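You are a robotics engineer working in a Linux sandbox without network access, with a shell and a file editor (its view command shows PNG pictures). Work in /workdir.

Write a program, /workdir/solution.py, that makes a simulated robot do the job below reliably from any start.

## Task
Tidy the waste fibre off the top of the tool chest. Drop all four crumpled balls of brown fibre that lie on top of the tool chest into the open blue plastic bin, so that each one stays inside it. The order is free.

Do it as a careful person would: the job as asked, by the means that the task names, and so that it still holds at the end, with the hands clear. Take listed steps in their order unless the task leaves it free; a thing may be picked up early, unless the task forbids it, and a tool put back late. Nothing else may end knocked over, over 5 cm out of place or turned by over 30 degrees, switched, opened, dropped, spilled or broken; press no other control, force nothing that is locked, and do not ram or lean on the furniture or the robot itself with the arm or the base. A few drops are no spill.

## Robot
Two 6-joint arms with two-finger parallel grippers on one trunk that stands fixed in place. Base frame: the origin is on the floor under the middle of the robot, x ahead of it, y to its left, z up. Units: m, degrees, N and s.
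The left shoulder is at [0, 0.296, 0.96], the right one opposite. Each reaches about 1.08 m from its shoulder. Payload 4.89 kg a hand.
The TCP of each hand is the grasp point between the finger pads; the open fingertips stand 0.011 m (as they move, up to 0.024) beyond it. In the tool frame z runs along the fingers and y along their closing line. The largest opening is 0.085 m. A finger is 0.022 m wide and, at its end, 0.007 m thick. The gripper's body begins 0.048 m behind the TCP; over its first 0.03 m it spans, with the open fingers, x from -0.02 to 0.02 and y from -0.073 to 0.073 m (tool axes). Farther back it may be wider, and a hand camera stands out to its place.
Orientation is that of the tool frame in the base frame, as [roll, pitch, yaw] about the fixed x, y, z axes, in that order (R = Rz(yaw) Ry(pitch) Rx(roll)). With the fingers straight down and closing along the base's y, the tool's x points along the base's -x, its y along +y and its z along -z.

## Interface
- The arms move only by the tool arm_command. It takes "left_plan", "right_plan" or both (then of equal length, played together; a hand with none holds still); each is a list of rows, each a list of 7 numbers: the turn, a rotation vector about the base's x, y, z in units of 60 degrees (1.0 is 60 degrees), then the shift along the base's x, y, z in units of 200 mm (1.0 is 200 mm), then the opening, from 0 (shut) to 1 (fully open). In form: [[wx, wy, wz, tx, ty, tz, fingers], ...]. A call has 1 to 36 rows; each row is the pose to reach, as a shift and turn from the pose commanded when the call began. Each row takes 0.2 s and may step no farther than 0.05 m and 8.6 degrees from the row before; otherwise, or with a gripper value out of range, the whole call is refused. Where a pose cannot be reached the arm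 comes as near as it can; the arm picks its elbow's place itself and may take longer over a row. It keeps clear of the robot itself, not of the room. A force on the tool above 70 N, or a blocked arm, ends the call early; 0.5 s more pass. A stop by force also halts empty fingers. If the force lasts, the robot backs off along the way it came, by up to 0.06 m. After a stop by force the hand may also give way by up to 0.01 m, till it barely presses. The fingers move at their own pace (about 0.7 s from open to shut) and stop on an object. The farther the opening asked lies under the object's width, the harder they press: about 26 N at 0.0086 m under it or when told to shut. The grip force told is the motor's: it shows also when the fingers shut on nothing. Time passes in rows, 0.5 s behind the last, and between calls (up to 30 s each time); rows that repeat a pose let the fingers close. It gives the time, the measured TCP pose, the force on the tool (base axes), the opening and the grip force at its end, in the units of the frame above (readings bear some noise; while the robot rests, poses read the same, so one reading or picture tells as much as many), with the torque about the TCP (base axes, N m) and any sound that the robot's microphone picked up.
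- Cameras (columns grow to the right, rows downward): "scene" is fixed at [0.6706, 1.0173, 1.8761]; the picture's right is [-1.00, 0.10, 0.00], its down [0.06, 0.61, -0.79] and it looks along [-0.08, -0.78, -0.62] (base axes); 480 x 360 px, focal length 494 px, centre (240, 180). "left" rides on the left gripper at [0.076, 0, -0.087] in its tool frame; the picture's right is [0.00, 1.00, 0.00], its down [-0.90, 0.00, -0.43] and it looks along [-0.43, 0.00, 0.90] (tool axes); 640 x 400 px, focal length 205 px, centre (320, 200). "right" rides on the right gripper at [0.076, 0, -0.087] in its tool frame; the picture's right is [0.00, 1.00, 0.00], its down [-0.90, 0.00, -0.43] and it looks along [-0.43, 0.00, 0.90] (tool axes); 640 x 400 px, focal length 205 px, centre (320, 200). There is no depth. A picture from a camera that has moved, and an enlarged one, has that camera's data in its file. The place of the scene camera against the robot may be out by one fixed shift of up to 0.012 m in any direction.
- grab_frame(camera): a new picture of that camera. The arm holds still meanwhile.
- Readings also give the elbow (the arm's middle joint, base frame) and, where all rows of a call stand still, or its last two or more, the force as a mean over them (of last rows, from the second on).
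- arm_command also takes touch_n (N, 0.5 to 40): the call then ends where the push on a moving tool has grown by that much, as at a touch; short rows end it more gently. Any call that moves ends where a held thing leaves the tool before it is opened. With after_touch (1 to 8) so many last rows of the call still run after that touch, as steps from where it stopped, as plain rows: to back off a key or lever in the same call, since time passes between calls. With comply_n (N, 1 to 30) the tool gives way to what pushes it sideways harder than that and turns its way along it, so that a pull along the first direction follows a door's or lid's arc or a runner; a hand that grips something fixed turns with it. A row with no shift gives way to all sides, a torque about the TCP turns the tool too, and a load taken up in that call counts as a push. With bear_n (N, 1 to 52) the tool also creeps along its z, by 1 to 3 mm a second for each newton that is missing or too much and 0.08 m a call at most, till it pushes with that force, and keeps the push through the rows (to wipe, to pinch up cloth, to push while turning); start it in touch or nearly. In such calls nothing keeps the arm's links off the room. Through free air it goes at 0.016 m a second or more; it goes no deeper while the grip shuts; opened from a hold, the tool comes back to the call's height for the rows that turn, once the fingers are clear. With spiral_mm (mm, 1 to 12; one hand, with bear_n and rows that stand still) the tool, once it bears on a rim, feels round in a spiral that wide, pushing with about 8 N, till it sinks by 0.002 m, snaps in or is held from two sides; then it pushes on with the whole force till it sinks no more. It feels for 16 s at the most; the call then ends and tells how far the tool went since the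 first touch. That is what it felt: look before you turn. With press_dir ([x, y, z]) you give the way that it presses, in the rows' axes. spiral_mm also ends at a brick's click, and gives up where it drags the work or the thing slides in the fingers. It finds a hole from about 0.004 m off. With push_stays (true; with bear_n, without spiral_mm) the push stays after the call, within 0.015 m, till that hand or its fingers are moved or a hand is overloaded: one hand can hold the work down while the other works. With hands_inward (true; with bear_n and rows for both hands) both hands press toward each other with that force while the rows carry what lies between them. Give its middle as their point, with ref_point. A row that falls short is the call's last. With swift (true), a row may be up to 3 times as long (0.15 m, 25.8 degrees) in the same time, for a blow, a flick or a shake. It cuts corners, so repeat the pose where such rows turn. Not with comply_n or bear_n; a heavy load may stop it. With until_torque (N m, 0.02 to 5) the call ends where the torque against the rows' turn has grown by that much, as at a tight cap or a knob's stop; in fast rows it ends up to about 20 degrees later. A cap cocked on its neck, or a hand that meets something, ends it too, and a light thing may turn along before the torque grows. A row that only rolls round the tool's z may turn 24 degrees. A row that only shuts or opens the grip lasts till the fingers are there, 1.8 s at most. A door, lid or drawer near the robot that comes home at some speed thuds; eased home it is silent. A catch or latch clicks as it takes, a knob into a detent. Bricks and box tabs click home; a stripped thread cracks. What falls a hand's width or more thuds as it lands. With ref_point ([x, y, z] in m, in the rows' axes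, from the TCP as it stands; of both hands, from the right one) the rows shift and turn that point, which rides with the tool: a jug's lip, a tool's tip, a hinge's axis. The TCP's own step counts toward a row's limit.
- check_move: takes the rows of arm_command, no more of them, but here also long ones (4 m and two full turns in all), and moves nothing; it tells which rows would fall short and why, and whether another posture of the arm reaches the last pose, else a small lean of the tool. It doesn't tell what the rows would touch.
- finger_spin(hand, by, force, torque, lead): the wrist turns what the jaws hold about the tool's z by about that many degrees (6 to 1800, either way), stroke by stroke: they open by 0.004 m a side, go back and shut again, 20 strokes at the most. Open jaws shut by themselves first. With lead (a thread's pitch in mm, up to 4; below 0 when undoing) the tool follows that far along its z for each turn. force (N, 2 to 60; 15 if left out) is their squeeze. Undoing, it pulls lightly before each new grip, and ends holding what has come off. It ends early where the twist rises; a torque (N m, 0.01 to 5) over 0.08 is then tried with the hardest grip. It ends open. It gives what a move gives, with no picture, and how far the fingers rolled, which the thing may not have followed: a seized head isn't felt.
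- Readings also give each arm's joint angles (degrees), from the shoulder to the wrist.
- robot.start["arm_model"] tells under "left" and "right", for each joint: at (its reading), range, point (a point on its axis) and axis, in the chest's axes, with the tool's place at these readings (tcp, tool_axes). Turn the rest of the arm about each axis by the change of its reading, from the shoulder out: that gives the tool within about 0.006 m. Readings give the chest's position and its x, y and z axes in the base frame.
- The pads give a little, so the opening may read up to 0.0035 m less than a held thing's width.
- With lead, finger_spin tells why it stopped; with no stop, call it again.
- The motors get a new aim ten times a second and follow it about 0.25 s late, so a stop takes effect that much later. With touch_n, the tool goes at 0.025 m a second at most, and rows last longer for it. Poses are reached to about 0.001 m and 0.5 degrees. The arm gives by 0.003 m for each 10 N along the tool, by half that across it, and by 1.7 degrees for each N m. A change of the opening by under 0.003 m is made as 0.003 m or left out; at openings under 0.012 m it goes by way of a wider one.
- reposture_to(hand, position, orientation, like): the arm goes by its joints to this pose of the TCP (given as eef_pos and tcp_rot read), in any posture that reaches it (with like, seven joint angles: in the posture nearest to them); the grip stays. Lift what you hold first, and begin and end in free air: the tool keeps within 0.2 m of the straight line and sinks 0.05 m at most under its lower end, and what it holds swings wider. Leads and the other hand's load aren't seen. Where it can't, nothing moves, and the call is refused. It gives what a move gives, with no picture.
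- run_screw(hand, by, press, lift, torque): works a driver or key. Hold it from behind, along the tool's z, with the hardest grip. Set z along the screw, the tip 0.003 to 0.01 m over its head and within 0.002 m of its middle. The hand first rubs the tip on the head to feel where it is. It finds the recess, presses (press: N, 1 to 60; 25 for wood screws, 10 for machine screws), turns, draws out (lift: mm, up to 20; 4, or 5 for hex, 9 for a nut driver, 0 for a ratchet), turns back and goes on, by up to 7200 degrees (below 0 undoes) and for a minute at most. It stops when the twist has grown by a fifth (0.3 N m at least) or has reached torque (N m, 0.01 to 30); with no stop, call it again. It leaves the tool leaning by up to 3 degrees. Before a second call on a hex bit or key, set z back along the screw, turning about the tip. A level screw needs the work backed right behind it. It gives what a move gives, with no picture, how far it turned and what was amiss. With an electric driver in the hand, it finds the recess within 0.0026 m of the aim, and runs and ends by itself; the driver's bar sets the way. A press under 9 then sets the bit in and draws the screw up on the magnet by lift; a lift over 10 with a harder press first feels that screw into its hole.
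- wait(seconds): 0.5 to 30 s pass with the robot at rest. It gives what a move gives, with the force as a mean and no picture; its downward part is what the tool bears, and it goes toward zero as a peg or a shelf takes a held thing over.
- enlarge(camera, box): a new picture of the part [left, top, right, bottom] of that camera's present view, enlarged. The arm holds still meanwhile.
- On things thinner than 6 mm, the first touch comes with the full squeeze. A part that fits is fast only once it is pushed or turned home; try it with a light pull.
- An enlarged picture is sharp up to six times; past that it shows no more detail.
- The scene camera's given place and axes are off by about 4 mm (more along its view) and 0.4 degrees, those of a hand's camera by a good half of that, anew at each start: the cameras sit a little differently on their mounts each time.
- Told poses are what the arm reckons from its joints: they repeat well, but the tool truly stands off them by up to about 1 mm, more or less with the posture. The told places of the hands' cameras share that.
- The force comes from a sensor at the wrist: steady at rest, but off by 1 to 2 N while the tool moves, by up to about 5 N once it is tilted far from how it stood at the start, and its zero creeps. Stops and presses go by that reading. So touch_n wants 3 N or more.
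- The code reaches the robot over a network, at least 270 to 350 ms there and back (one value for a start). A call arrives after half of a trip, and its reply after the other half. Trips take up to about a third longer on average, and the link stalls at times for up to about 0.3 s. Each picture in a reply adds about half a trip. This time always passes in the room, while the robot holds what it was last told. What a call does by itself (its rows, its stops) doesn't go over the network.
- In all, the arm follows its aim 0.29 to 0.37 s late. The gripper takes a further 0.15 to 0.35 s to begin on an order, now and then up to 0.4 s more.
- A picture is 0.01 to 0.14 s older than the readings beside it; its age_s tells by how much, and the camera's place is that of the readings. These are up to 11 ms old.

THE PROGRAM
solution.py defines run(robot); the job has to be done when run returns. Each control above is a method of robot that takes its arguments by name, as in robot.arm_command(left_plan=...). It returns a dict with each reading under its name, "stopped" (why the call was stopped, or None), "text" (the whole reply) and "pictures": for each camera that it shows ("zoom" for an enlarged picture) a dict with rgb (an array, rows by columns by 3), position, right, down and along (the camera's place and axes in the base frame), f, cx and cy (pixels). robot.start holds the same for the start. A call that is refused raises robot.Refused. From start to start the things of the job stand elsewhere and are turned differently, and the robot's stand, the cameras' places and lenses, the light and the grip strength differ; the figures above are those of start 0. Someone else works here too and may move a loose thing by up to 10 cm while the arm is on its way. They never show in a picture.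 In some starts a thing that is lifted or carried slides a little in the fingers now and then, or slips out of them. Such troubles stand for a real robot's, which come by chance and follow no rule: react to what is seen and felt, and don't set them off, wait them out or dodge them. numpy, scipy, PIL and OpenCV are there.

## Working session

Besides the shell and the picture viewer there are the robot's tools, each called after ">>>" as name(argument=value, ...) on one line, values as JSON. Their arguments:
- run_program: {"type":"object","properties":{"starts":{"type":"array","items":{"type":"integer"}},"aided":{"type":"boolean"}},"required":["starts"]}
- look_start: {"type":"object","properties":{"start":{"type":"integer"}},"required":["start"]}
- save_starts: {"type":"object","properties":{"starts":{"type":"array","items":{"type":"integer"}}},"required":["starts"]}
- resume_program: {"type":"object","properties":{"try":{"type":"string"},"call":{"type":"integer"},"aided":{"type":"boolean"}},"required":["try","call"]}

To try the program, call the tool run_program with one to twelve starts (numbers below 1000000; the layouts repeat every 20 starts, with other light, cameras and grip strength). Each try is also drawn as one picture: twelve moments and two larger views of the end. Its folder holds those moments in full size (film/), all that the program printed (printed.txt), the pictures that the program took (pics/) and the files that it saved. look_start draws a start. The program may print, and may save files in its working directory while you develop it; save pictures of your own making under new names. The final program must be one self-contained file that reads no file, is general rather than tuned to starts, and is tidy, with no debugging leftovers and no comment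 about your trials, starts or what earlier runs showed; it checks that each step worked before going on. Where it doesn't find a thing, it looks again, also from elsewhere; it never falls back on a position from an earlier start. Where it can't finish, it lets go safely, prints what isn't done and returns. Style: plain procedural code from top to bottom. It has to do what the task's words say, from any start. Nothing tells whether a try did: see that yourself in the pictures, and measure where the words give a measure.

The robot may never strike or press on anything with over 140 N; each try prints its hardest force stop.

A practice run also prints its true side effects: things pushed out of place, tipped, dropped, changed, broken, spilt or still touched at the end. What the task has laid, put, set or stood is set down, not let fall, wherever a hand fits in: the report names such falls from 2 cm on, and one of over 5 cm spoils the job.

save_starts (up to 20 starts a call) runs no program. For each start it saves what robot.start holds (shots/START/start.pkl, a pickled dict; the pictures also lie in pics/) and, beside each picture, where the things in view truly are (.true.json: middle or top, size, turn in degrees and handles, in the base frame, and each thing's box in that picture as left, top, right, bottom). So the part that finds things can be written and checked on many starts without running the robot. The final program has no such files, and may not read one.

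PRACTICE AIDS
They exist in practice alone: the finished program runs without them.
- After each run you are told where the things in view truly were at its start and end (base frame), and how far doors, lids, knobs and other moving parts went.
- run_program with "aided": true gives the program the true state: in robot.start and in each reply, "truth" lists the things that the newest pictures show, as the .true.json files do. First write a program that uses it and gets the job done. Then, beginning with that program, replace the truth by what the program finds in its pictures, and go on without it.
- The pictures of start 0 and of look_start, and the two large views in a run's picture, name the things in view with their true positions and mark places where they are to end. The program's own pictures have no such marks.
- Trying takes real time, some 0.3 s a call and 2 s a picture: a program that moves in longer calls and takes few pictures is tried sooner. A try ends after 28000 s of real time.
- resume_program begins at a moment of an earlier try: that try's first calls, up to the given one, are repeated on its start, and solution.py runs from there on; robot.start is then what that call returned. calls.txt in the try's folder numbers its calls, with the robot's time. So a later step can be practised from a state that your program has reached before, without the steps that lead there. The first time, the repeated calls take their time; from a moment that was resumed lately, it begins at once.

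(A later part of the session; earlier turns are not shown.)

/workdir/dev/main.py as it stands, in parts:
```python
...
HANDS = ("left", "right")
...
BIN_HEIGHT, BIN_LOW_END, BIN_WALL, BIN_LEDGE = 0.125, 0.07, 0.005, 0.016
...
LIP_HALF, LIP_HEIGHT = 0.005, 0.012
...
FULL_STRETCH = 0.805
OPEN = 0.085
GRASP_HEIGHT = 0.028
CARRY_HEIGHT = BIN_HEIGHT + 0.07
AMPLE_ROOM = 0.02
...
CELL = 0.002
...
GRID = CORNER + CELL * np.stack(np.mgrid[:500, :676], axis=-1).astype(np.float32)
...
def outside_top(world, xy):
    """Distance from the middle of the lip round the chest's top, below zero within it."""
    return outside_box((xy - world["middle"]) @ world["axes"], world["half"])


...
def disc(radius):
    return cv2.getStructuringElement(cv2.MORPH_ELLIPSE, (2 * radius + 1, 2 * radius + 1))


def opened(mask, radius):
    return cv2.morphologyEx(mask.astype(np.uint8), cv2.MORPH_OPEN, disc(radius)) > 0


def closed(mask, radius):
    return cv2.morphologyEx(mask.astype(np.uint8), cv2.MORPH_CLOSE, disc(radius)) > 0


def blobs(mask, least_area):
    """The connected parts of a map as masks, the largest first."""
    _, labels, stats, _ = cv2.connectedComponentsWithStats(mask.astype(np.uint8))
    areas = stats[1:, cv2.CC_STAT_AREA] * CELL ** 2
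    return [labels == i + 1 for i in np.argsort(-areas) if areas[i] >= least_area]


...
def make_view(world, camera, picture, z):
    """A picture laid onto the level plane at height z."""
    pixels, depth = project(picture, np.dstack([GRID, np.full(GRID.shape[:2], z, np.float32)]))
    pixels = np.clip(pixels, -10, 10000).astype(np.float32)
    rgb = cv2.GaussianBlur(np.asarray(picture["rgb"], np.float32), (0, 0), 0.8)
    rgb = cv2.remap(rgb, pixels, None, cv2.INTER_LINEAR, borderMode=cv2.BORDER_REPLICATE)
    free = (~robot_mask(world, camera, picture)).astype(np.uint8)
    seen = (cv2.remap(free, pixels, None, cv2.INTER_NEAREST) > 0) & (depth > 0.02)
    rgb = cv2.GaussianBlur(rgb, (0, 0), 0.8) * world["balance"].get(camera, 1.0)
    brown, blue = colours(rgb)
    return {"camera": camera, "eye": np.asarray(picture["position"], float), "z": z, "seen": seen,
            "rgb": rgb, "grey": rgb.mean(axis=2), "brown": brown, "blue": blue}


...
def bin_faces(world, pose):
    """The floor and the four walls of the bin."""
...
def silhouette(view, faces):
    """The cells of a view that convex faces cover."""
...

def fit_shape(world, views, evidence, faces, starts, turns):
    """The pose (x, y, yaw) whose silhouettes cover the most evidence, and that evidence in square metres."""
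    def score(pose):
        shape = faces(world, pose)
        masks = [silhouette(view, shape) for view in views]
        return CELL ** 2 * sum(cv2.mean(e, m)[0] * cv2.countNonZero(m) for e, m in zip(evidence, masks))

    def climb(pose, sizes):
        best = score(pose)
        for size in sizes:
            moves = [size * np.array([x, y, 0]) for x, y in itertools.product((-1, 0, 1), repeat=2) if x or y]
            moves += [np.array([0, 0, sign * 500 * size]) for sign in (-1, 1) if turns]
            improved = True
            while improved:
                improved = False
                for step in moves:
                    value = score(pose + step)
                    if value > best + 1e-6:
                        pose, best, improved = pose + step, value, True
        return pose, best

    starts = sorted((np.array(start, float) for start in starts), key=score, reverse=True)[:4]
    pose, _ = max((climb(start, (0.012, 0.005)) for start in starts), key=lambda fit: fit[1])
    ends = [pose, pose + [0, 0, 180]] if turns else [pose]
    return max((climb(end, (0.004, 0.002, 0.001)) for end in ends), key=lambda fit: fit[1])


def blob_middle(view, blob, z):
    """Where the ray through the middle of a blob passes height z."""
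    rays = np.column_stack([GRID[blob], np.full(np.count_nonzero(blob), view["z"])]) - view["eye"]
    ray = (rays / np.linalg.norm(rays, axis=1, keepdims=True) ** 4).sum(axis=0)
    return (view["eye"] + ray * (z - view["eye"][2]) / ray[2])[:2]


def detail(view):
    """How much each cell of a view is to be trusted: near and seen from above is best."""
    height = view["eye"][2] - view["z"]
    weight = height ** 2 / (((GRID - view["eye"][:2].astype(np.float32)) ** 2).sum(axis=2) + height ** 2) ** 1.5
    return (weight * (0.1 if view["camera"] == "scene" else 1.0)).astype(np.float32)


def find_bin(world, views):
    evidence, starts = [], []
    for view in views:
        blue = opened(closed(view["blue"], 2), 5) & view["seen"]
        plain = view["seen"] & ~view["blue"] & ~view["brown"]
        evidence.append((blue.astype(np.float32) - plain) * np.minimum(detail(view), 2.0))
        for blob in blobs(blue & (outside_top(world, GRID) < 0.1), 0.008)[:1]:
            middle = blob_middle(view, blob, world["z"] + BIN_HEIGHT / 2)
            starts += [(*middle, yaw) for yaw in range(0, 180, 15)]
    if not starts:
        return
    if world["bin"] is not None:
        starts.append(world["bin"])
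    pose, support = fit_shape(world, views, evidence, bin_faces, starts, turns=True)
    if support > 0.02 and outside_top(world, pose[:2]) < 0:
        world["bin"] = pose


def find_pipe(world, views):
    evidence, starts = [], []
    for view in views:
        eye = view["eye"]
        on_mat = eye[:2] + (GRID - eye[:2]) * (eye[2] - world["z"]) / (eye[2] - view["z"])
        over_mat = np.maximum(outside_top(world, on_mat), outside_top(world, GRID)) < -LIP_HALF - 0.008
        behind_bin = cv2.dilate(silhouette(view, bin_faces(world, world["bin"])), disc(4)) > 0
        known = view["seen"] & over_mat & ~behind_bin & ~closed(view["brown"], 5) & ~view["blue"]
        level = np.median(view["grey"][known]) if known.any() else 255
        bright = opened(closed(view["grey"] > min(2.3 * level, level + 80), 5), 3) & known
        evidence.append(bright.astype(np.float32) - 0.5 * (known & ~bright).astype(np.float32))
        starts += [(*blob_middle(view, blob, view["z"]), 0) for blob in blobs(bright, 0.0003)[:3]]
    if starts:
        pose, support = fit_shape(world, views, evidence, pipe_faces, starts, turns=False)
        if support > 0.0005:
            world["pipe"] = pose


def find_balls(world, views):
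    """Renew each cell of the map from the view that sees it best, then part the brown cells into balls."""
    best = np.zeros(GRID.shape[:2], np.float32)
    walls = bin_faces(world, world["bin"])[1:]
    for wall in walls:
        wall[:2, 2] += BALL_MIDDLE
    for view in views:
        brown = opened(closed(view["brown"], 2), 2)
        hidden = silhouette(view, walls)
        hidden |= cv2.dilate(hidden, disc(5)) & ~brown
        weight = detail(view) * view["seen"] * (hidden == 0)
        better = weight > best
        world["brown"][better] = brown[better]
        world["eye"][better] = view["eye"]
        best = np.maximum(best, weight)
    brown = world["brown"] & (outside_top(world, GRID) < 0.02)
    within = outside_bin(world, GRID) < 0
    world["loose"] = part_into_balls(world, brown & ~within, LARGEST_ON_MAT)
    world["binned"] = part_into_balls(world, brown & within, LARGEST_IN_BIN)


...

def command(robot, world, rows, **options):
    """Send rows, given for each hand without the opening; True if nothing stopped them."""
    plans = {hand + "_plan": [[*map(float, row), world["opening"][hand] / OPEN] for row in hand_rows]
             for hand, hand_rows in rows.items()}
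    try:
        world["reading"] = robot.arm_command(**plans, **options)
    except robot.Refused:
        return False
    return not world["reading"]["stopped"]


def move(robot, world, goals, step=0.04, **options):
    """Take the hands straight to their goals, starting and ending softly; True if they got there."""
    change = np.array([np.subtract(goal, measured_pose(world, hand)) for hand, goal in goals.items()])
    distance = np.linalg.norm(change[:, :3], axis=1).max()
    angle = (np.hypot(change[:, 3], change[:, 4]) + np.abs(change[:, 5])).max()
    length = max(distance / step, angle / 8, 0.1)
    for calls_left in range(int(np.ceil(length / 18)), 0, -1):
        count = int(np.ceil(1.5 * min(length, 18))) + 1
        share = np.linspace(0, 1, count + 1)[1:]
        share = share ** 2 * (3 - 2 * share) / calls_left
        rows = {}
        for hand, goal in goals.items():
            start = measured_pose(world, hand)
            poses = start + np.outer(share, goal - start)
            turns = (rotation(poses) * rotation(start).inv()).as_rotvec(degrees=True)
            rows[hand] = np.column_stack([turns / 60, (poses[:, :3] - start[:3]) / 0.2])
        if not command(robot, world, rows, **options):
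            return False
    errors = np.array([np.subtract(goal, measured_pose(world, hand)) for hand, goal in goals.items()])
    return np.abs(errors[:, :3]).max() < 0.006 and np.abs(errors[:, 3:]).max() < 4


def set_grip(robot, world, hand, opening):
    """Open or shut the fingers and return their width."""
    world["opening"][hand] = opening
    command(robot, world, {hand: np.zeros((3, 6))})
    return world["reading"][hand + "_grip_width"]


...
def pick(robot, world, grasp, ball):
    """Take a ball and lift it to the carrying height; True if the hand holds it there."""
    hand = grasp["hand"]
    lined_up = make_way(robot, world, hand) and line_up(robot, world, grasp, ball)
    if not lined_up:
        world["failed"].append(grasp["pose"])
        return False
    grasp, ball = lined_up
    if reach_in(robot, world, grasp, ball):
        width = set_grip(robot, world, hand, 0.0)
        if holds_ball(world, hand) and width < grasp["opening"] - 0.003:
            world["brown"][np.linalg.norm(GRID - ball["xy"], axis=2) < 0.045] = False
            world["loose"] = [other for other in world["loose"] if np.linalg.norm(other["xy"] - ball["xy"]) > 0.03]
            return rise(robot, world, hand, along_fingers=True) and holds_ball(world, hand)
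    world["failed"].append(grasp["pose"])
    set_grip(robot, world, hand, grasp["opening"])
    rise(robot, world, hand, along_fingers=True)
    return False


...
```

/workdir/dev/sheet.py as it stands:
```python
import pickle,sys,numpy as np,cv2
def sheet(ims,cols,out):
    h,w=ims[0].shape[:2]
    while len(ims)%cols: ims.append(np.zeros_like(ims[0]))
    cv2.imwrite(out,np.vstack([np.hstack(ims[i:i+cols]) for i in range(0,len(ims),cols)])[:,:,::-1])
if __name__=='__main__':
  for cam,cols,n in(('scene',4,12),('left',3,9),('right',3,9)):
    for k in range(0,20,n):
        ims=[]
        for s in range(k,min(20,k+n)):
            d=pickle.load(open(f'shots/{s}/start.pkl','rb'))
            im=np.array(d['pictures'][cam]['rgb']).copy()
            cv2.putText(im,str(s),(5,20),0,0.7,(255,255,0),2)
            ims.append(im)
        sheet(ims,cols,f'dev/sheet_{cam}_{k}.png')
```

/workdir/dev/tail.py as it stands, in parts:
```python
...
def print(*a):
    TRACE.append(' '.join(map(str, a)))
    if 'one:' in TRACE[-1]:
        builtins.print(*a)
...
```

View /workdir/dev/t8.png

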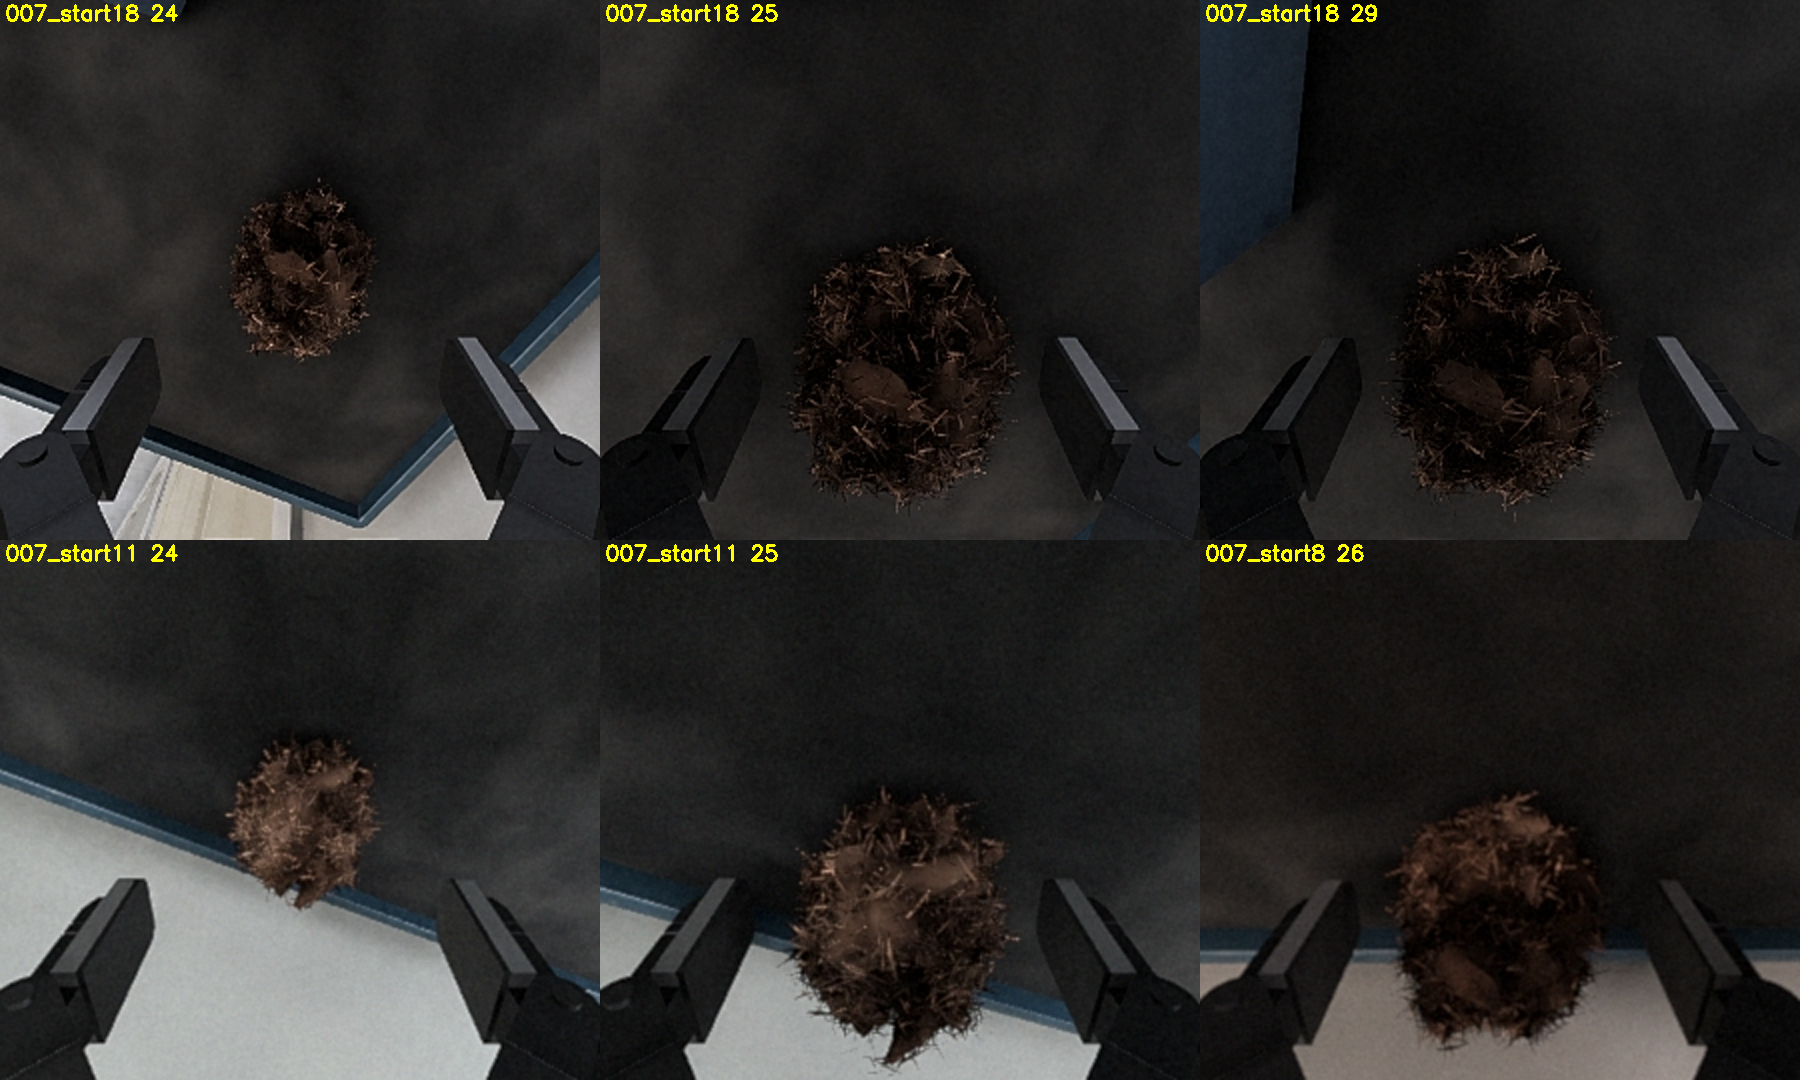

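```bash
cd /workdir && python - <<'EOF'
s=open('dev/main.py').read()
def rep(old,new,n=1):
    global s
    assert s.count(old)==n,(old,s.count(old))
    s=s.replace(old,new)
a=s.index('def detail(view)'); b=s.index('def find_balls')
s=s[:a]+'''def find_bin(world, views):
    """Fit the bin's outline to the blue of the views; the white label on it counts neither way."""
    evidence, starts = [], []
    for view in views:
        blue = opened(closed(view["blue"], 2), 5) & view["seen"]
        plain = view["seen"] & ~view["blue"] & ~view["brown"]
        for blob in blobs(blue & (outside_top(world, GRID) < 0.1), 0.008)[:1]:
            middle = blob_middle(view, blob, world["z"] + BIN_HEIGHT / 2)
            starts += [(*middle, yaw) for yaw in range(0, 180, 15)]
            bright = view["grey"] > np.median(view["grey"][blob])
            plain &= ~(bright & closed(view["blue"], 14))
        evidence.append((blue.astype(np.float32) - plain) * np.minimum(view["detail"], 2.0))
    if not starts:
        return
    if world["bin"] is not None:
        starts.append(world["bin"])
    pose, support = fit_shape(world, views, evidence, bin_faces, starts, turns=True)
    if support > 0.02 and outside_top(world, pose[:2]) < 0:
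        world["bin"] = pose


def find_pipe(world, views):
    """Fit the pipe to the bright cells; the mat glares in flat views, so those are left out."""
    evidence, starts = [], []
    for view in views:
        eye = view["eye"]
        on_mat = eye[:2] + (GRID - eye[:2]) * (eye[2] - world["z"]) / (eye[2] - view["z"])
        over_mat = np.maximum(outside_top(world, on_mat), outside_top(world, GRID)) < -LIP_HALF - 0.008
        behind_bin = cv2.dilate(silhouette(view, bin_faces(world, world["bin"])), disc(4)) > 0
        known = view["seen"] & over_mat & ~behind_bin & ~closed(view["brown"], 5) & ~view["blue"]
        known &= view["steepness"] > 0.5
        level = np.median(view["grey"][known]) if known.any() else 255
        bright = opened(closed(view["grey"] > min(2.3 * level, level + 80), 5), 3) & known
        evidence.append((bright - 0.5 * (known & ~bright)).astype(np.float32) * view["steepness"])
        starts += [(*blob_middle(view, blob, view["z"]), 0) for blob in blobs(bright, 0.0003)[:3]]
    if world["pipe"] is not None and covered(world, views, evidence, pipe_faces, world["pipe"]) > -0.0002:
        starts = [world["pipe"]]
    if starts:
        pose, support = fit_shape(world, views, evidence, pipe_faces, starts, turns=False)
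        if support > 0.0005:
            world["pipe"] = pose


'''+s[b:]
rep('weight = detail(view) * view["seen"]','weight = view["detail"] * view["seen"]')
rep('''    """A picture laid onto the level plane at height z."""''','''    """A picture laid onto the level plane at height z; it has most detail where it is near and seen from above."""''')
rep('''    return {"camera": camera, "eye": np.asarray(picture["position"], float), "z": z, "seen": seen,
            "rgb": rgb, "grey": rgb.mean(axis=2), "brown": brown, "blue": blue}
''','''    eye = np.asarray(picture["position"], float)
    distance = np.hypot(np.linalg.norm(GRID - eye[:2], axis=2), eye[2] - z)
    steepness = ((eye[2] - z) / distance).astype(np.float32)
    detail = (steepness ** 2 / distance * (1.0 if camera in HANDS else 0.1)).astype(np.float32)
    return {"camera": camera, "eye": eye, "z": z, "seen": seen, "steepness": steepness, "detail": detail,
            "rgb": rgb, "grey": rgb.mean(axis=2), "brown": brown, "blue": blue}
''')
rep('''def fit_shape(world, views, evidence, faces, starts, turns):
    """The pose (x, y, yaw) whose silhouettes cover the most evidence, and that evidence in square metres."""
    def score(pose):
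        shape = faces(world, pose)
        masks = [silhouette(view, shape) for view in views]
        return CELL ** 2 * sum(cv2.mean(e, m)[0] * cv2.countNonZero(m) for e, m in zip(evidence, masks))
''','''def covered(world, views, evidence, faces, pose):
    """The evidence, in square metres, that a shape's silhouettes cover at this pose (x, y, yaw)."""
    shape = faces(world, pose)
    masks = [silhouette(view, shape) for view in views]
    return CELL ** 2 * sum(cv2.mean(e, m)[0] * cv2.countNonZero(m) for e, m in zip(evidence, masks))


def fit_shape(world, views, evidence, faces, starts, turns):
    """The pose at which a shape covers the most evidence, and that evidence."""
    score = functools.partial(covered, world, views, evidence, faces)
''')
rep('''def command(robot, world, rows, **options):
    """Send rows, given for each hand without the opening; True if nothing stopped them."""
    plans = {hand + "_plan": [[*map(float, row), world["opening"][hand] / OPEN] for row in hand_rows]
             for hand, hand_rows in rows.items()}
    try:
''','''def command(robot, world, rows, **options):
    """Send each hand's rows (turn in degrees, shift and opening in m); True if nothing stopped them."""
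    plans = {hand + "_plan": (hand_rows / ROW_UNITS).tolist() for hand, hand_rows in rows.items()}
    try:
''')
rep('''            rows[hand] = np.column_stack([turns / 60, (poses[:, :3] - start[:3]) / 0.2])
''','''            rows[hand] = np.column_stack([turns, poses[:, :3] - start[:3], np.full(count, world["opening"][hand])])
''')
rep('''def set_grip(robot, world, hand, opening):
    """Open or shut the fingers and return their width."""
    world["opening"][hand] = opening
    command(robot, world, {hand: np.zeros((3, 6))})
''','''def set_grip(robot, world, hand, opening, by_way_of=()):
    """Open or shut the fingers and return their width."""
    world["opening"][hand] = opening
    widths = [*by_way_of, opening, opening, opening]
    command(robot, world, {hand: np.column_stack([np.zeros((len(widths), 6)), widths])})
''')
rep('''        width = set_grip(robot, world, hand, 0.0)
''','''        width = set_grip(robot, world, hand, 0.0, by_way_of=np.arange(0.064, 0.03, -0.004))
''')
rep('''OPEN = 0.085
''','''OPEN = 0.085
ROW_UNITS = np.array([60, 60, 60, 0.2, 0.2, 0.2, OPEN])
''')
open('dev/main.py','w').write(s)
EOF
cat > dev/t9.py <<'EOF'
# replay bin and pipe fits over runs
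import numpy as np,cv2,sys,pickle,glob
sys.path.insert(0,'dev')
import main as S
np.set_printoptions(precision=3,suppress=True,linewidth=200)
E=[]
for d in sys.argv[1:]:
    L=pickle.load(open(d+'/log.pkl','rb')); pipe=bin_=None; out=[]; P=[]
    for i,l in enumerate(L):
        w=dict(l['world'],pipe=pipe,bin=bin_)
        vs=[S.make_view(w,c,p,w['z']+S.BALL_MIDDLE) for c,p in l['pics'].items() if c!='scene']
        S.find_bin(w,vs); S.find_pipe(w,vs)
        if pipe is not None and np.linalg.norm(w['pipe']-pipe)>0.012: out.append(f"PIPE{i}{w['pipe'][:2]}")
        pipe,bin_=w['pipe'],w['bin']
        tb=[x for x in l['truth'] if x['name']=='parts bin']
        if tb:
            e=1000*(bin_[:2]-tb[0]['centre'][:2]); a=(bin_[2]-tb[0]['yaw']+180)%360-180
            E.append((*e,(a+90)%180-90,abs(a)>90))
            if np.linalg.norm(e)>8 or abs(a)>3.5: out.append(f"{i}{''.join(c[0] for c in l['pics'])}{e.round().astype(int)}{a:.0f}")
    print(d,pipe,*out,flush=True)
E=np.array(E); print('mean',E.mean(0),'sd',E.std(0),'max',np.abs(E).max(0))
EOF
export OMP_NUM_THREADS=1 OPENBLAS_NUM_THREADS=1; (python dev/t9.py runs/007_start1 runs/007_start8 runs/007_start11 runs/006_start0 & python dev/t9.py runs/007_start13 runs/007_start18 runs/007_start19; wait)
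```

```text
runs/007_start13 [0.779 0.187 0.   ] PIPE12[0.785 0.2  ]
runs/007_start1 [0.888 0.279 0.   ] 7lrs[-9 -1]1 9lrs[-10  -3]1 10lrs[-10  -2]0 11r[-10  -2]0 19lrs[9 1]-0 22lrs[10  6]1
runs/007_start18 [0.836 0.157 0.   ]
runs/007_start8 [0.84  0.373 0.   ] 8r[3 9]0 11lr[3 8]0 12l[3 8]0 16r[3 9]0 25lr[-3  0]4 26r[-3  0]4
runs/007_start19 [0.926 0.237 0.   ] 13r[5 8]179
mean [-0.046  1.562 -0.582  0.011] sd [3.268 2.274 0.792 0.104] max [7.196 7.81  2.5   1.   ]
runs/007_start11 [0.933 0.29  0.   ] 0lrs[8 1]1 PIPE13[0.933 0.282] 21l[9 3]0 27l[10  2]-0
runs/006_start0 [0.83  0.237 0.   ] PIPE12[0.826 0.23 ]
mean [1.954 0.686 0.551 0.   ] sd [3.458 2.788 1.019 0.   ] max [10.485  9.126  4.5    0.   ]
```

```bash
cd /workdir && cat dev/main.py dev/tail.py > solution.py; python -c "import solution"
```

```text
(no output)
```

>>> run_program(starts=[22,23,44,25,26,27,49,30,32,34,35,36], aided=true)

```text
start 22: the program ran to its end; ended at 310 s after 137 calls; force stops 0; side effects: none; picture: runs/008_start22/film.png
truly, at the start (base frame, m): matted fibre clump middle [0.53, -0.224, 0.987], turned 143.0 degrees; parts bin middle [0.759, 0.019, 1.022], turned -160.0 degrees; matted fibre clump middle [0.707, -0.194, 0.985], turned -67.0 degrees; matted fibre clump middle [0.53, 0.243, 0.982], turned -17.0 degrees; matted fibre clump middle [0.62, 0.23, 0.985], turned -21.0 degrees
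truly, at the end (base frame, m): matted fibre clump middle [0.759, -0.004, 0.991], turned -166.0 degrees; parts bin middle [0.759, 0.019, 1.022], turned -160.0 degrees; matted fibre clump middle [0.772, 0.033, 0.987], turned 42.0 degrees; matted fibre clump middle [0.718, 0.037, 0.983], turned -19.0 degrees; matted fibre clump middle [0.795, -0.039, 0.989], turned -49.0 degrees
truly, parts that move: top tool chest drawer slides from 0 (shut) to 375 (open) mm: 0 at the start, 0 to 0 on the way, 0 at the end; second tool chest drawer slides from 0 (shut) to 375 (open) mm: 0 at the start, 0 to 0 on the way, 0 at the end; third tool chest drawer slides from 0 (shut) to 375 (open) mm: 0 at the start, 0 to 0 on the way, 0 at the end; fourth tool chest drawer slides from 0 (shut) to 375 (open) mm: 0 at the start, 0 to 0 on the way, 0 at the end
Done: all four balls are in the bin.

start 23: the program ran to its end; ended at 304 s after 141 calls; force stops 0; side effects: none; picture: runs/008_start23/film.png
truly, at the start (base frame, m): matted fibre clump middle [0.641, -0.111, 0.987], turned -90.0 degrees; parts bin middle [0.644, 0.058, 1.022], turned -83.0 degrees; matted fibre clump middle [0.596, -0.229, 0.985], turned -124.0 degrees; matted fibre clump middle [0.502, 0.251, 0.982], turned 19.0 degrees; matted fibre clump middle [0.612, 0.248, 0.985], turned -147.0 degrees
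truly, at the end (base frame, m): matted fibre clump middle [0.621, 0.012, 0.994], turned -24.0 degrees; parts bin middle [0.644, 0.058, 1.022], turned -83.0 degrees; matted fibre clump middle [0.639, 0.073, 0.989], turned -159.0 degrees; matted fibre clump middle [0.671, 0.043, 0.986], turned 51.0 degrees; matted fibre clump middle [0.583, 0.056, 0.989], turned -173.0 degrees
truly, parts that move: top tool chest drawer slides from 0 (shut) to 375 (open) mm: 0 at the start, 0 to 0 on the way, 0 at the end; second tool chest drawer slides from 0 (shut) to 375 (open) mm: 0 at the start, 0 to 0 on the way, 0 at the end; third tool chest drawer slides from 0 (shut) to 375 (open) mm: 0 at the start, 0 to 0 on the way, 0 at the end; fourth tool chest drawer slides from 0 (shut) to 375 (open) mm: 0 at the start, 0 to 0 on the way, 0 at the end
Done: all four balls are in the bin.

start 44: the program ran to its end; ended at 346 s after 155 calls; force stops 0; side effects: none; picture: runs/008_start44/film.png
truly, at the start (base frame, m): matted fibre clump middle [0.564, -0.049, 0.987], turned -144.0 degrees; parts bin middle [0.765, -0.046, 1.022], turned 0.0 degrees; matted fibre clump middle [0.634, -0.318, 0.985], turned 173.0 degrees; matted fibre clump middle [0.505, 0.182, 0.982], turned 96.0 degrees; matted fibre clump middle [0.668, 0.195, 0.985], turned -67.0 degrees
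truly, at the end (base frame, m): matted fibre clump middle [0.729, -0.035, 0.991], turned -176.0 degrees; parts bin middle [0.765, -0.046, 1.022], turned 0.0 degrees; matted fibre clump middle [0.808, -0.005, 0.987], turned -103.0 degrees; matted fibre clump middle [0.796, -0.116, 0.986], turned -37.0 degrees; matted fibre clump middle [0.782, -0.056, 0.978], turned 34.0 degrees
truly, parts that move: top tool chest drawer slides from 0 (shut) to 375 (open) mm: 0 at the start, 0 to 0 on the way, 0 at the end; second tool chest drawer slides from 0 (shut) to 375 (open) mm: 0 at the start, 0 to 0 on the way, 0 at the end; third tool chest drawer slides from 0 (shut) to 375 (open) mm: 0 at the start, 0 to 0 on the way, 0 at the end
Done: all four balls are in the bin.

start 25: the program ran to its end; ended at 309 s after 149 calls; force stops 0; side effects: none; picture: runs/008_start25/film.png
truly, at the start (base frame, m): matted fibre clump middle [0.641, -0.23, 0.987], turned -101.0 degrees; parts bin middle [0.678, 0.026, 1.022], turned -70.0 degrees; matted fibre clump middle [0.794, -0.16, 0.985], turned -73.0 degrees; matted fibre clump middle [0.855, 0.307, 0.982], turned 152.0 degrees; matted fibre clump middle [0.553, 0.217, 0.985], turned 11.0 degrees
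truly, at the end (base frame, m): matted fibre clump middle [0.604, -0.019, 0.981], turned 48.0 degrees; parts bin middle [0.678, 0.026, 1.022], turned -70.0 degrees; matted fibre clump middle [0.703, 0.037, 0.993], turned -132.0 degrees; matted fibre clump middle [0.633, 0.019, 0.983], turned 132.0 degrees; matted fibre clump middle [0.671, 0.068, 0.978], turned 43.0 degrees
truly, parts that move: top tool chest drawer slides from 0 (shut) to 375 (open) mm: 0 at the start, 0 to 0 on the way, 0 at the end; second tool chest drawer slides from 0 (shut) to 375 (open) mm: 0 at the start, 0 to 0 on the way, 0 at the end; third tool chest drawer slides from 0 (shut) to 375 (open) mm: 0 at the start, 0 to 0 on the way, 0 at the end; fourth tool chest drawer slides from 0 (shut) to 375 (open) mm: 0 at the start, 0 to 0 on the way, 0 at the end
Done: all four balls are in the bin.

start 26: the program ran to its end; ended at 300 s after 141 calls; force stops 0; side effects: none; picture: runs/008_start26/film.png
truly, at the start (base frame, m): matted fibre clump middle [0.521, -0.155, 0.987], turned -45.0 degrees; parts bin middle [0.611, 0.017, 1.022], turned 111.0 degrees; matted fibre clump middle [0.572, -0.233, 0.985], turned -84.0 degrees; matted fibre clump middle [0.642, 0.195, 0.982], turned -106.0 degrees; matted fibre clump middle [0.492, 0.233, 0.985], turned 167.0 degrees
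truly, at the end (base frame, m): matted fibre clump middle [0.679, 0.015, 0.991], turned 29.0 degrees; parts bin middle [0.611, 0.017, 1.022], turned 111.0 degrees; matted fibre clump middle [0.637, -0.003, 0.98], turned -67.0 degrees; matted fibre clump middle [0.609, 0.049, 0.986], turned -45.0 degrees; matted fibre clump middle [0.58, -0.007, 0.978], turned -146.0 degrees
truly, parts that move: top tool chest drawer slides from 0 (shut) to 375 (open) mm: 0 at the start, 0 to 0 on the way, 0 at the end; second tool chest drawer slides from 0 (shut) to 375 (open) mm: 0 at the start, 0 to 0 on the way, 0 at the end; third tool chest drawer slides from 0 (shut) to 375 (open) mm: 0 at the start, 0 to 0 on the way, 0 at the end; fourth tool chest drawer slides from 0 (shut) to 375 (open) mm: 0 at the start, 0 to 0 on the way, 0 at the end
Done: all four balls are in the bin.

start 27: the program ran to its end; ended at 318 s after 139 calls; force stops 0; side effects: none; picture: runs/008_start27/film.png
truly, at the start (base frame, m): matted fibre clump middle [0.512, -0.185, 0.987], turned -4.0 degrees; parts bin middle [0.663, 0.007, 1.022], turned -157.0 degrees; matted fibre clump middle [0.637, -0.21, 0.985], turned 41.0 degrees; matted fibre clump middle [0.492, 0.231, 0.982], turned -86.0 degrees; matted fibre clump middle [0.622, 0.22, 0.985], turned 39.0 degrees
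truly, at the end (base frame, m): matted fibre clump middle [0.684, 0.053, 0.991], turned -93.0 degrees; parts bin middle [0.676, 0.012, 1.022], turned -155.0 degrees; matted fibre clump middle [0.711, 0.031, 1.001], turned 2.0 degrees; matted fibre clump middle [0.68, -0.007, 0.983], turned 37.0 degrees; matted fibre clump middle [0.636, 0.033, 0.978], turned 143.0 degrees; pipe offcut middle [0.706, 0.24, 0.98], turned 90.0 degrees
truly, parts that move: top tool chest drawer slides from 0 (shut) to 375 (open) mm: 0 at the start, 0 to 0 on the way, 0 at the end; second tool chest drawer slides from 0 (shut) to 375 (open) mm: 0 at the start, 0 to 0 on the way, 0 at the end; third tool chest drawer slides from 0 (shut) to 375 (open) mm: 0 at the start, 0 to 0 on the way, 0 at the end
Done: all four balls are in the bin.

start 49: the program ran to its end; ended at 298 s after 145 calls; force stops 0; side effects: none; picture: runs/008_start49/film.png
truly, at the start (base frame, m): matted fibre clump middle [0.542, -0.13, 0.987], turned 74.0 degrees; parts bin middle [0.551, 0.072, 1.022], turned -116.0 degrees; matted fibre clump middle [0.631, -0.253, 0.985], turned 68.0 degrees; matted fibre clump middle [0.539, 0.257, 0.982], turned -88.0 degrees; matted fibre clump middle [0.763, 0.17, 0.985], turned -82.0 degrees
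truly, at the end (base frame, m): matted fibre clump middle [0.55, 0.031, 0.991], turned 98.0 degrees; parts bin middle [0.551, 0.072, 1.022], turned -116.0 degrees; matted fibre clump middle [0.503, 0.075, 0.989], turned 155.0 degrees; matted fibre clump middle [0.581, 0.094, 0.983], turned -143.0 degrees; matted fibre clump middle [0.515, 0.127, 0.978], turned 115.0 degrees
truly, parts that move: top tool chest drawer slides from 0 (shut) to 375 (open) mm: 0 at the start, 0 to 0 on the way, 0 at the end; second tool chest drawer slides from 0 (shut) to 375 (open) mm: 0 at the start, 0 to 0 on the way, 0 at the end; third tool chest drawer slides from 0 (shut) to 375 (open) mm: 0 at the start, 0 to 0 on the way, 0 at the end
Done: all four balls are in the bin.

start 30: the program ran to its end; ended at 311 s after 145 calls; force stops 0; side effects: none; picture: runs/008_start30/film.png
truly, at the start (base frame, m): matted fibre clump middle [0.579, -0.07, 0.987], turned -164.0 degrees; parts bin middle [0.743, 0.021, 1.022], turned 172.0 degrees; matted fibre clump middle [0.829, -0.227, 0.985], turned -114.0 degrees; matted fibre clump middle [0.585, 0.24, 0.982], turned 153.0 degrees; matted fibre clump middle [0.559, 0.055, 0.985], turned -7.0 degrees
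truly, at the end (base frame, m): matted fibre clump middle [0.747, 0.078, 0.991], turned 133.0 degrees; parts bin middle [0.743, 0.021, 1.022], turned 172.0 degrees; matted fibre clump middle [0.71, 0.06, 0.979], turned -160.0 degrees; matted fibre clump middle [0.739, 0.0, 0.983], turned 135.0 degrees; matted fibre clump middle [0.793, 0.083, 0.978], turned -175.0 degrees
truly, parts that move: top tool chest drawer slides from 0 (shut) to 375 (open) mm: 0 at the start, 0 to 0 on the way, 0 at the end; second tool chest drawer slides from 0 (shut) to 375 (open) mm: 0 at the start, 0 to 0 on the way, 0 at the end; third tool chest drawer slides from 0 (shut) to 375 (open) mm: 0 at the start, 0 to 0 on the way, 0 at the end; fourth tool chest drawer slides from 0 (shut) to 375 (open) mm: 0 at the start, 0 to 0 on the way, 0 at the end
Done: all four balls are in the bin.

start 32: the program ran to its end; ended at 334 s after 154 calls; force stops 0; side effects: none; picture: runs/008_start32/film.png
truly, at the start (base frame, m): matted fibre clump middle [0.535, -0.163, 0.987], turned 62.0 degrees; parts bin middle [0.675, 0.153, 1.022], turned -156.0 degrees; matted fibre clump middle [0.599, -0.078, 0.985], turned 92.0 degrees; matted fibre clump middle [0.617, 0.352, 0.982], turned -78.0 degrees; matted fibre clump middle [0.866, 0.215, 0.985], turned -164.0 degrees
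truly, at the end (base frame, m): matted fibre clump middle [0.651, 0.205, 0.991], turned 14.0 degrees; parts bin middle [0.675, 0.153, 1.022], turned -156.0 degrees; matted fibre clump middle [0.624, 0.176, 0.987], turned -88.0 degrees; matted fibre clump middle [0.705, 0.178, 0.986], turned -179.0 degrees; matted fibre clump middle [0.68, 0.123, 0.978], turned 0.0 degrees
truly, parts that move: top tool chest drawer slides from 0 (shut) to 375 (open) mm: 0 at the start, 0 to 0 on the way, 0 at the end; second tool chest drawer slides from 0 (shut) to 375 (open) mm: 0 at the start, 0 to 0 on the way, 0 at the end; third tool chest drawer slides from 0 (shut) to 375 (open) mm: 0 at the start, 0 to 0 on the way, 0 at the end; fourth tool chest drawer slides from 0 (shut) to 375 (open) mm: 0 at the start, 0 to 0 on the way, 0 at the end
Done: all four balls are in the bin.

start 34: the program ran to its end; ended at 336 s after 155 calls; force stops 0; side effects: none; picture: runs/008_start34/film.png
truly, at the start (base frame, m): matted fibre clump middle [0.573, -0.28, 0.987], turned -155.0 degrees; parts bin middle [0.59, 0.027, 1.022], turned -11.0 degrees; matted fibre clump middle [0.754, -0.146, 0.985], turned 24.0 degrees; matted fibre clump middle [0.493, 0.271, 0.982], turned 114.0 degrees; matted fibre clump middle [0.62, 0.276, 0.985], turned -68.0 degrees
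truly, at the end (base frame, m): matted fibre clump middle [0.555, -0.007, 0.981], turned -72.0 degrees; parts bin middle [0.59, 0.027, 1.022], turned -11.0 degrees; matted fibre clump middle [0.638, 0.037, 0.989], turned 137.0 degrees; matted fibre clump middle [0.581, 0.047, 0.986], turned 137.0 degrees; matted fibre clump middle [0.618, -0.021, 0.979], turned -111.0 degrees
truly, parts that move: top tool chest drawer slides from 0 (shut) to 375 (open) mm: 0 at the start, 0 to 0 on the way, 0 at the end; second tool chest drawer slides from 0 (shut) to 375 (open) mm: 0 at the start, 0 to 0 on the way, 0 at the end; third tool chest drawer slides from 0 (shut) to 375 (open) mm: 0 at the start, 0 to 0 on the way, 0 at the end
Done: all four balls are in the bin.

start 35: the program ran to its end; ended at 316 s after 149 calls; force stops 0; side effects: none; picture: runs/008_start35/film.png
truly, at the start (base frame, m): matted fibre clump middle [0.499, -0.045, 0.987], turned 96.0 degrees; parts bin middle [0.739, -0.036, 1.022], turned 105.0 degrees; matted fibre clump middle [0.849, -0.192, 0.985], turned -26.0 degrees; matted fibre clump middle [0.549, 0.27, 0.982], turned -161.0 degrees; matted fibre clump middle [0.663, 0.21, 0.985], turned -62.0 degrees
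truly, at the end (base frame, m): matted fibre clump middle [0.737, 0.004, 0.991], turned 34.0 degrees; parts bin middle [0.739, -0.036, 1.022], turned 105.0 degrees; matted fibre clump middle [0.697, -0.026, 0.988], turned -107.0 degrees; matted fibre clump middle [0.769, -0.045, 0.983], turned -89.0 degrees; matted fibre clump middle [0.809, -0.061, 0.989], turned 7.0 degrees
truly, parts that move: top tool chest drawer slides from 0 (shut) to 375 (open) mm: 0 at the start, 0 to 0 on the way, 0 at the end; second tool chest drawer slides from 0 (shut) to 375 (open) mm: 0 at the start, 0 to 0 on the way, 0 at the end; third tool chest drawer slides from 0 (shut) to 375 (open) mm: 0 at the start, 0 to 0 on the way, 0 at the end; fourth tool chest drawer slides from 0 (shut) to 375 (open) mm: 0 at the start, 0 to 0 on the way, 0 at the end
Done: all four balls are in the bin.

start 36: the program ran to its end; ended at 307 s after 149 calls; force stops 0; side effects: none; picture: runs/008_start36/film.png
truly, at the start (base frame, m): matted fibre clump middle [0.72, -0.186, 0.987], turned -82.0 degrees; parts bin middle [0.584, 0.018, 1.022], turned -68.0 degrees; matted fibre clump middle [0.626, -0.168, 0.985], turned -115.0 degrees; matted fibre clump middle [0.512, 0.23, 0.982], turned -138.0 degrees; matted fibre clump middle [0.603, 0.245, 0.985], turned -166.0 degrees; top tool chest drawer middle [0.541, 0.07, 0.872], slid to 0.0 (shut 0.0, open 0.375)
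truly, at the end (base frame, m): matted fibre clump middle [0.561, -0.014, 0.979], turned -28.0 degrees; parts bin middle [0.584, 0.018, 1.022], turned -68.0 degrees; matted fibre clump middle [0.522, 0.046, 0.979], turned -92.0 degrees; matted fibre clump middle [0.585, 0.064, 0.986], turned -106.0 degrees; matted fibre clump middle [0.612, 0.004, 0.989], turned 147.0 degrees
truly, parts that move: top tool chest drawer slides from 0 (shut) to 375 (open) mm: 0 at the start, 0 to 0 on the way, 0 at the end; second tool chest drawer slides from 0 (shut) to 375 (open) mm: 0 at the start, 0 to 0 on the way, 0 at the end; third tool chest drawer slides from 0 (shut) to 375 (open) mm: 0 at the start, 0 to 0 on the way, 0 at the end
Done: all four balls are in the bin.
```

```bash
cd /workdir; python dev/ev.py runs/008_; python - <<'EOF'
import pickle,numpy as np
L=pickle.load(open('runs/008_start27/log.pkl','rb'))
last=None
for i,l in enumerate(L):
    for t in l['truth']:
        if t['name']=='parts bin':
            k=(tuple(np.round(t['centre'],3)),round(t['yaw']))
            if k!=last: print(i,k)
            last=k
EOF
```

```text
== runs/008_start22 Done: all four balls are in the bin.
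   grips 0.0396/3.0N 0.0387/0.3N 0.0435/0.9N 0.0417/0.8N
   bin look#13r[6, 8]0.0
== runs/008_start23 Done: all four balls are in the bin.
   grips 0.04/2.8N 0.04/0.5N 0.0479/0.9N 0.0421/2.4N
   bin look#10lr[8, 5]-2.0 look#11l[8, 5]-2.0
== runs/008_start25 Done: all four balls are in the bin.
   grips 0.05/0.6N 0.0532/0.1N 0.042/0.7N 0.0444/0.5N
   bin look#8r[4, 9]0.5 look#28r[4, 9]0.0
== runs/008_start26 Done: all four balls are in the bin.
   grips 0.0517/-0.4N 0.0484/0.5N 0.0449/0.1N 0.0537/-0.3N
== runs/008_start27 Done: all four balls are in the bin.
   grips 0.0428/-0.4N 0.0412/0.5N 0.0405/-0.3N 0.0431/0.6N
== runs/008_start30 Done: all four balls are in the bin.
   grips 0.042/0.9N 0.0521/1.3N 0.042/-0.8N 0.042/-0.9N
== runs/008_start32 Done: all four balls are in the bin.
   grips 0.0464/2.8N 0.0461/0.3N 0.0452/0.3N 0.0389/0.3N
   bin look#25lr[0, 4]-4.0 look#26l[0, 4]-4.0
== runs/008_start34 Done: all four balls are in the bin.
   grips 0.0403/0.9N 0.0381/0.8N 0.0461/0.6N 0.0461/0.6N
   bin look#0lrs[-7, 6]0.5 look#3lrs[-2, 9]-0.5 look#4lr[-2, 12]-0.5 look#5l[-2, 12]-0.5 look#8r[-2, 15]0.0 look#24lrs[-8, 8]1.0
== runs/008_start35 Done: all four balls are in the bin.
   grips 0.0427/0.7N 0.0384/2.6N 0.0408/-0.6N 0.0415/0.0N
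== runs/008_start36 Done: all four balls are in the bin.
   grips 0.0367/3.1N 0.0395/1.0N 0.0465/0.4N 0.0459/0.9N
   bin look#8r[11, 5]1.0 look#12lr[9, 5]1.0 look#13l[9, 5]1.0 look#16r[11, 6]1.5
== runs/008_start44 Done: all four balls are in the bin.
   grips 0.0441/1.0N 0.0525/0.8N 0.0413/1.8N 0.0381/1.5N
   bin look#4lr[6, -7]0.5 look#5r[6, -7]0.5
== runs/008_start49 Done: all four balls are in the bin.
   grips 0.0432/-0.4N 0.0456/2.2N 0.0416/0.3N 0.0392/-0.6N
   bin look#8r[7, 6]1.5 look#23lr[1, 3]4.5 look#24l[1, 3]4.5 look#27r[8, 5]0.5
0 ((np.float64(0.663), np.float64(0.007), np.float64(1.022)), -157)
7 ((np.float64(0.676), np.float64(0.012), np.float64(1.022)), -155)
```

```bash
cd /workdir && awk '/look#5 /,/look#9 /' runs/008_start27/trace.txt | cut -c1-260; python - <<'EOF'
import pickle,sys,numpy as np,cv2
sys.path.insert(0,'dev')
from sheet import sheet
L=pickle.load(open('runs/008_start27/log.pkl','rb'))
ims=[]
for i in (6,7,8):
    for c in ('left','right','scene'):
        im=np.zeros((400,640,3),np.uint8)
        if c in L[i]['pics']: im=cv2.resize(L[i]['pics'][c]['rgb'],(640,400))
        cv2.putText(im,f'{c} {i}',(5,20),0,0.7,(255,255,0),2); ims.append(im)
sheet(ims,3,'dev/t8.png')
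EOF
```

```text
 look#5 l bin [  0.665   0.01  204.   ] err [2. 3.] 1.0 pipe [0.703 0.241] loose [0.494 0.237][2 6]a34 [0.621 0.231][-1 11]a27 [ 0.639 -0.207][2 3]a38 [ 0.509 -0.183][-3  2]a34 binned 0.1s
reach_in -> True 0.6s
   cmd t=69.6 l [  0.495   0.233   0.987   0.29    0.078 -74.9  ] w=0.0428 F=[-0.2, 0.3, -0.4]  
   cmd t=73.0 l [  0.494   0.232   1.154   0.219  -0.044 -74.9  ] w=0.0355 F=[0.2, 0.3, -1.5]  
pick -> True 1.3s
plan_release -> [   0.694    0.007    1.004    4.      -6.928 -150.   ] 0.3s
   cmd t=77.8 l [   0.695    0.007    1.154    3.763   -6.719 -150.007] w=0.0333 F=[-0.5, 0.8, 0.1]  
 look#6 lrs bin [  0.662   0.008 203.   ] err [-1.  1.] 0.0 pipe [0.705 0.242] loose [ 0.639 -0.208][2 2]a38 [ 0.509 -0.183][-3  2]a34 [0.617 0.226][-5  6]a23 binned [ 18 -37]a14 0.5s
   cmd t=87.6 l [   0.695    0.007    1.005    4.212   -6.922 -150.086] w=0.0268 F=[-0.4, 0.4, 0.2]  
 look#7 r bin [  0.677   0.017 204.5  ] err [1. 5.] -0.5 pipe [0.705 0.242] loose [ 0.639 -0.207][2 3]a37 [ 0.509 -0.182][-3  3]a33 [0.618 0.228][-4  8]a25 binned [  8 -39]a14 0.2s
   cmd t=90.5 l [   0.695    0.007    1.005    4.212   -6.922 -150.086] w=0.0576 F=[0.0, 0.5, 0.1]  
   cmd t=93.6 l [   0.695    0.007    1.154    4.212   -6.922 -150.086] w=0.0576 F=[-0.4, 0.8, -0.4]  
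   cmd t=95.8 l [   0.695    0.007    1.154    4.212   -6.922 -150.086] w=0.0851 F=[-0.3, 0.7, -0.4]  
drop -> None 1.2s
   cmd t=102.4 l [  0.628   0.119   1.277   2.436  -6.493 -75.242] w=0.0851 F=[0.1, 0.0, -0.8]  
   cmd t=109.0 l [ 0.559  0.23   1.4    0.    -6.4    0.   ] w=0.0851 F=[-0.1, 0.4, -0.4]  
   cmd t=111.8 r [ 0.56  -0.19   1.4    0.089 -6.3   -0.094] w=0.0851 F=[-0.3, -0.1, 0.1]  
find_top -> 0.9587001612720255 0.2s
 look#8 lrs bin [  0.676   0.01  204.   ] err [-0. -2.] -1.0 pipe [0.705 0.24 ] loose [ 0.638 -0.206][1 4]a36 [ 0.509 -0.183][-3  2]a33 [0.622 0.218][ 0 -2]a25 binned [-1  1]a23 0.4s
plan_grasp -> hand=right pose=[ 0.638 -0.206  0.987  0.     0.    75.   ] opening=0.085 cost=33.406 room=0.025 0.2s
plan_grasp -> hand=right pose=[  0.509  -0.183   0.987   0.      0.    -45.   ] opening=0.085 cost=29.774 room=0.025 0.2s
plan_grasp -> hand=left pose=[  0.622   0.218   0.987   0.      0.    -30.   ] opening=0.085 cost=30.915 room=0.025 0.2s
   cmd t=117.5 l [ 0.54   0.42   1.4   -0.301 -5.9   -0.015] w=0.0851 F=[0.1, 0.0, -0.4]  
   cmd t=120.7 r [  0.509  -0.183   1.154   0.071   0.212 -45.   ] w=0.0851 F=[0.2, -0.1, 0.4]  
 look#9 lrs bin [  0.677   0.014 206.5  ] err [1. 2.] 1.5 pipe [0.703 0.242] loose [ 0.637 -0.207][0 3]a33 [ 0.511 -0.183][-1  2]a35 [0.621 0.217][-1 -3]a25 binned [ 1 -1]a26 0.4s
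```

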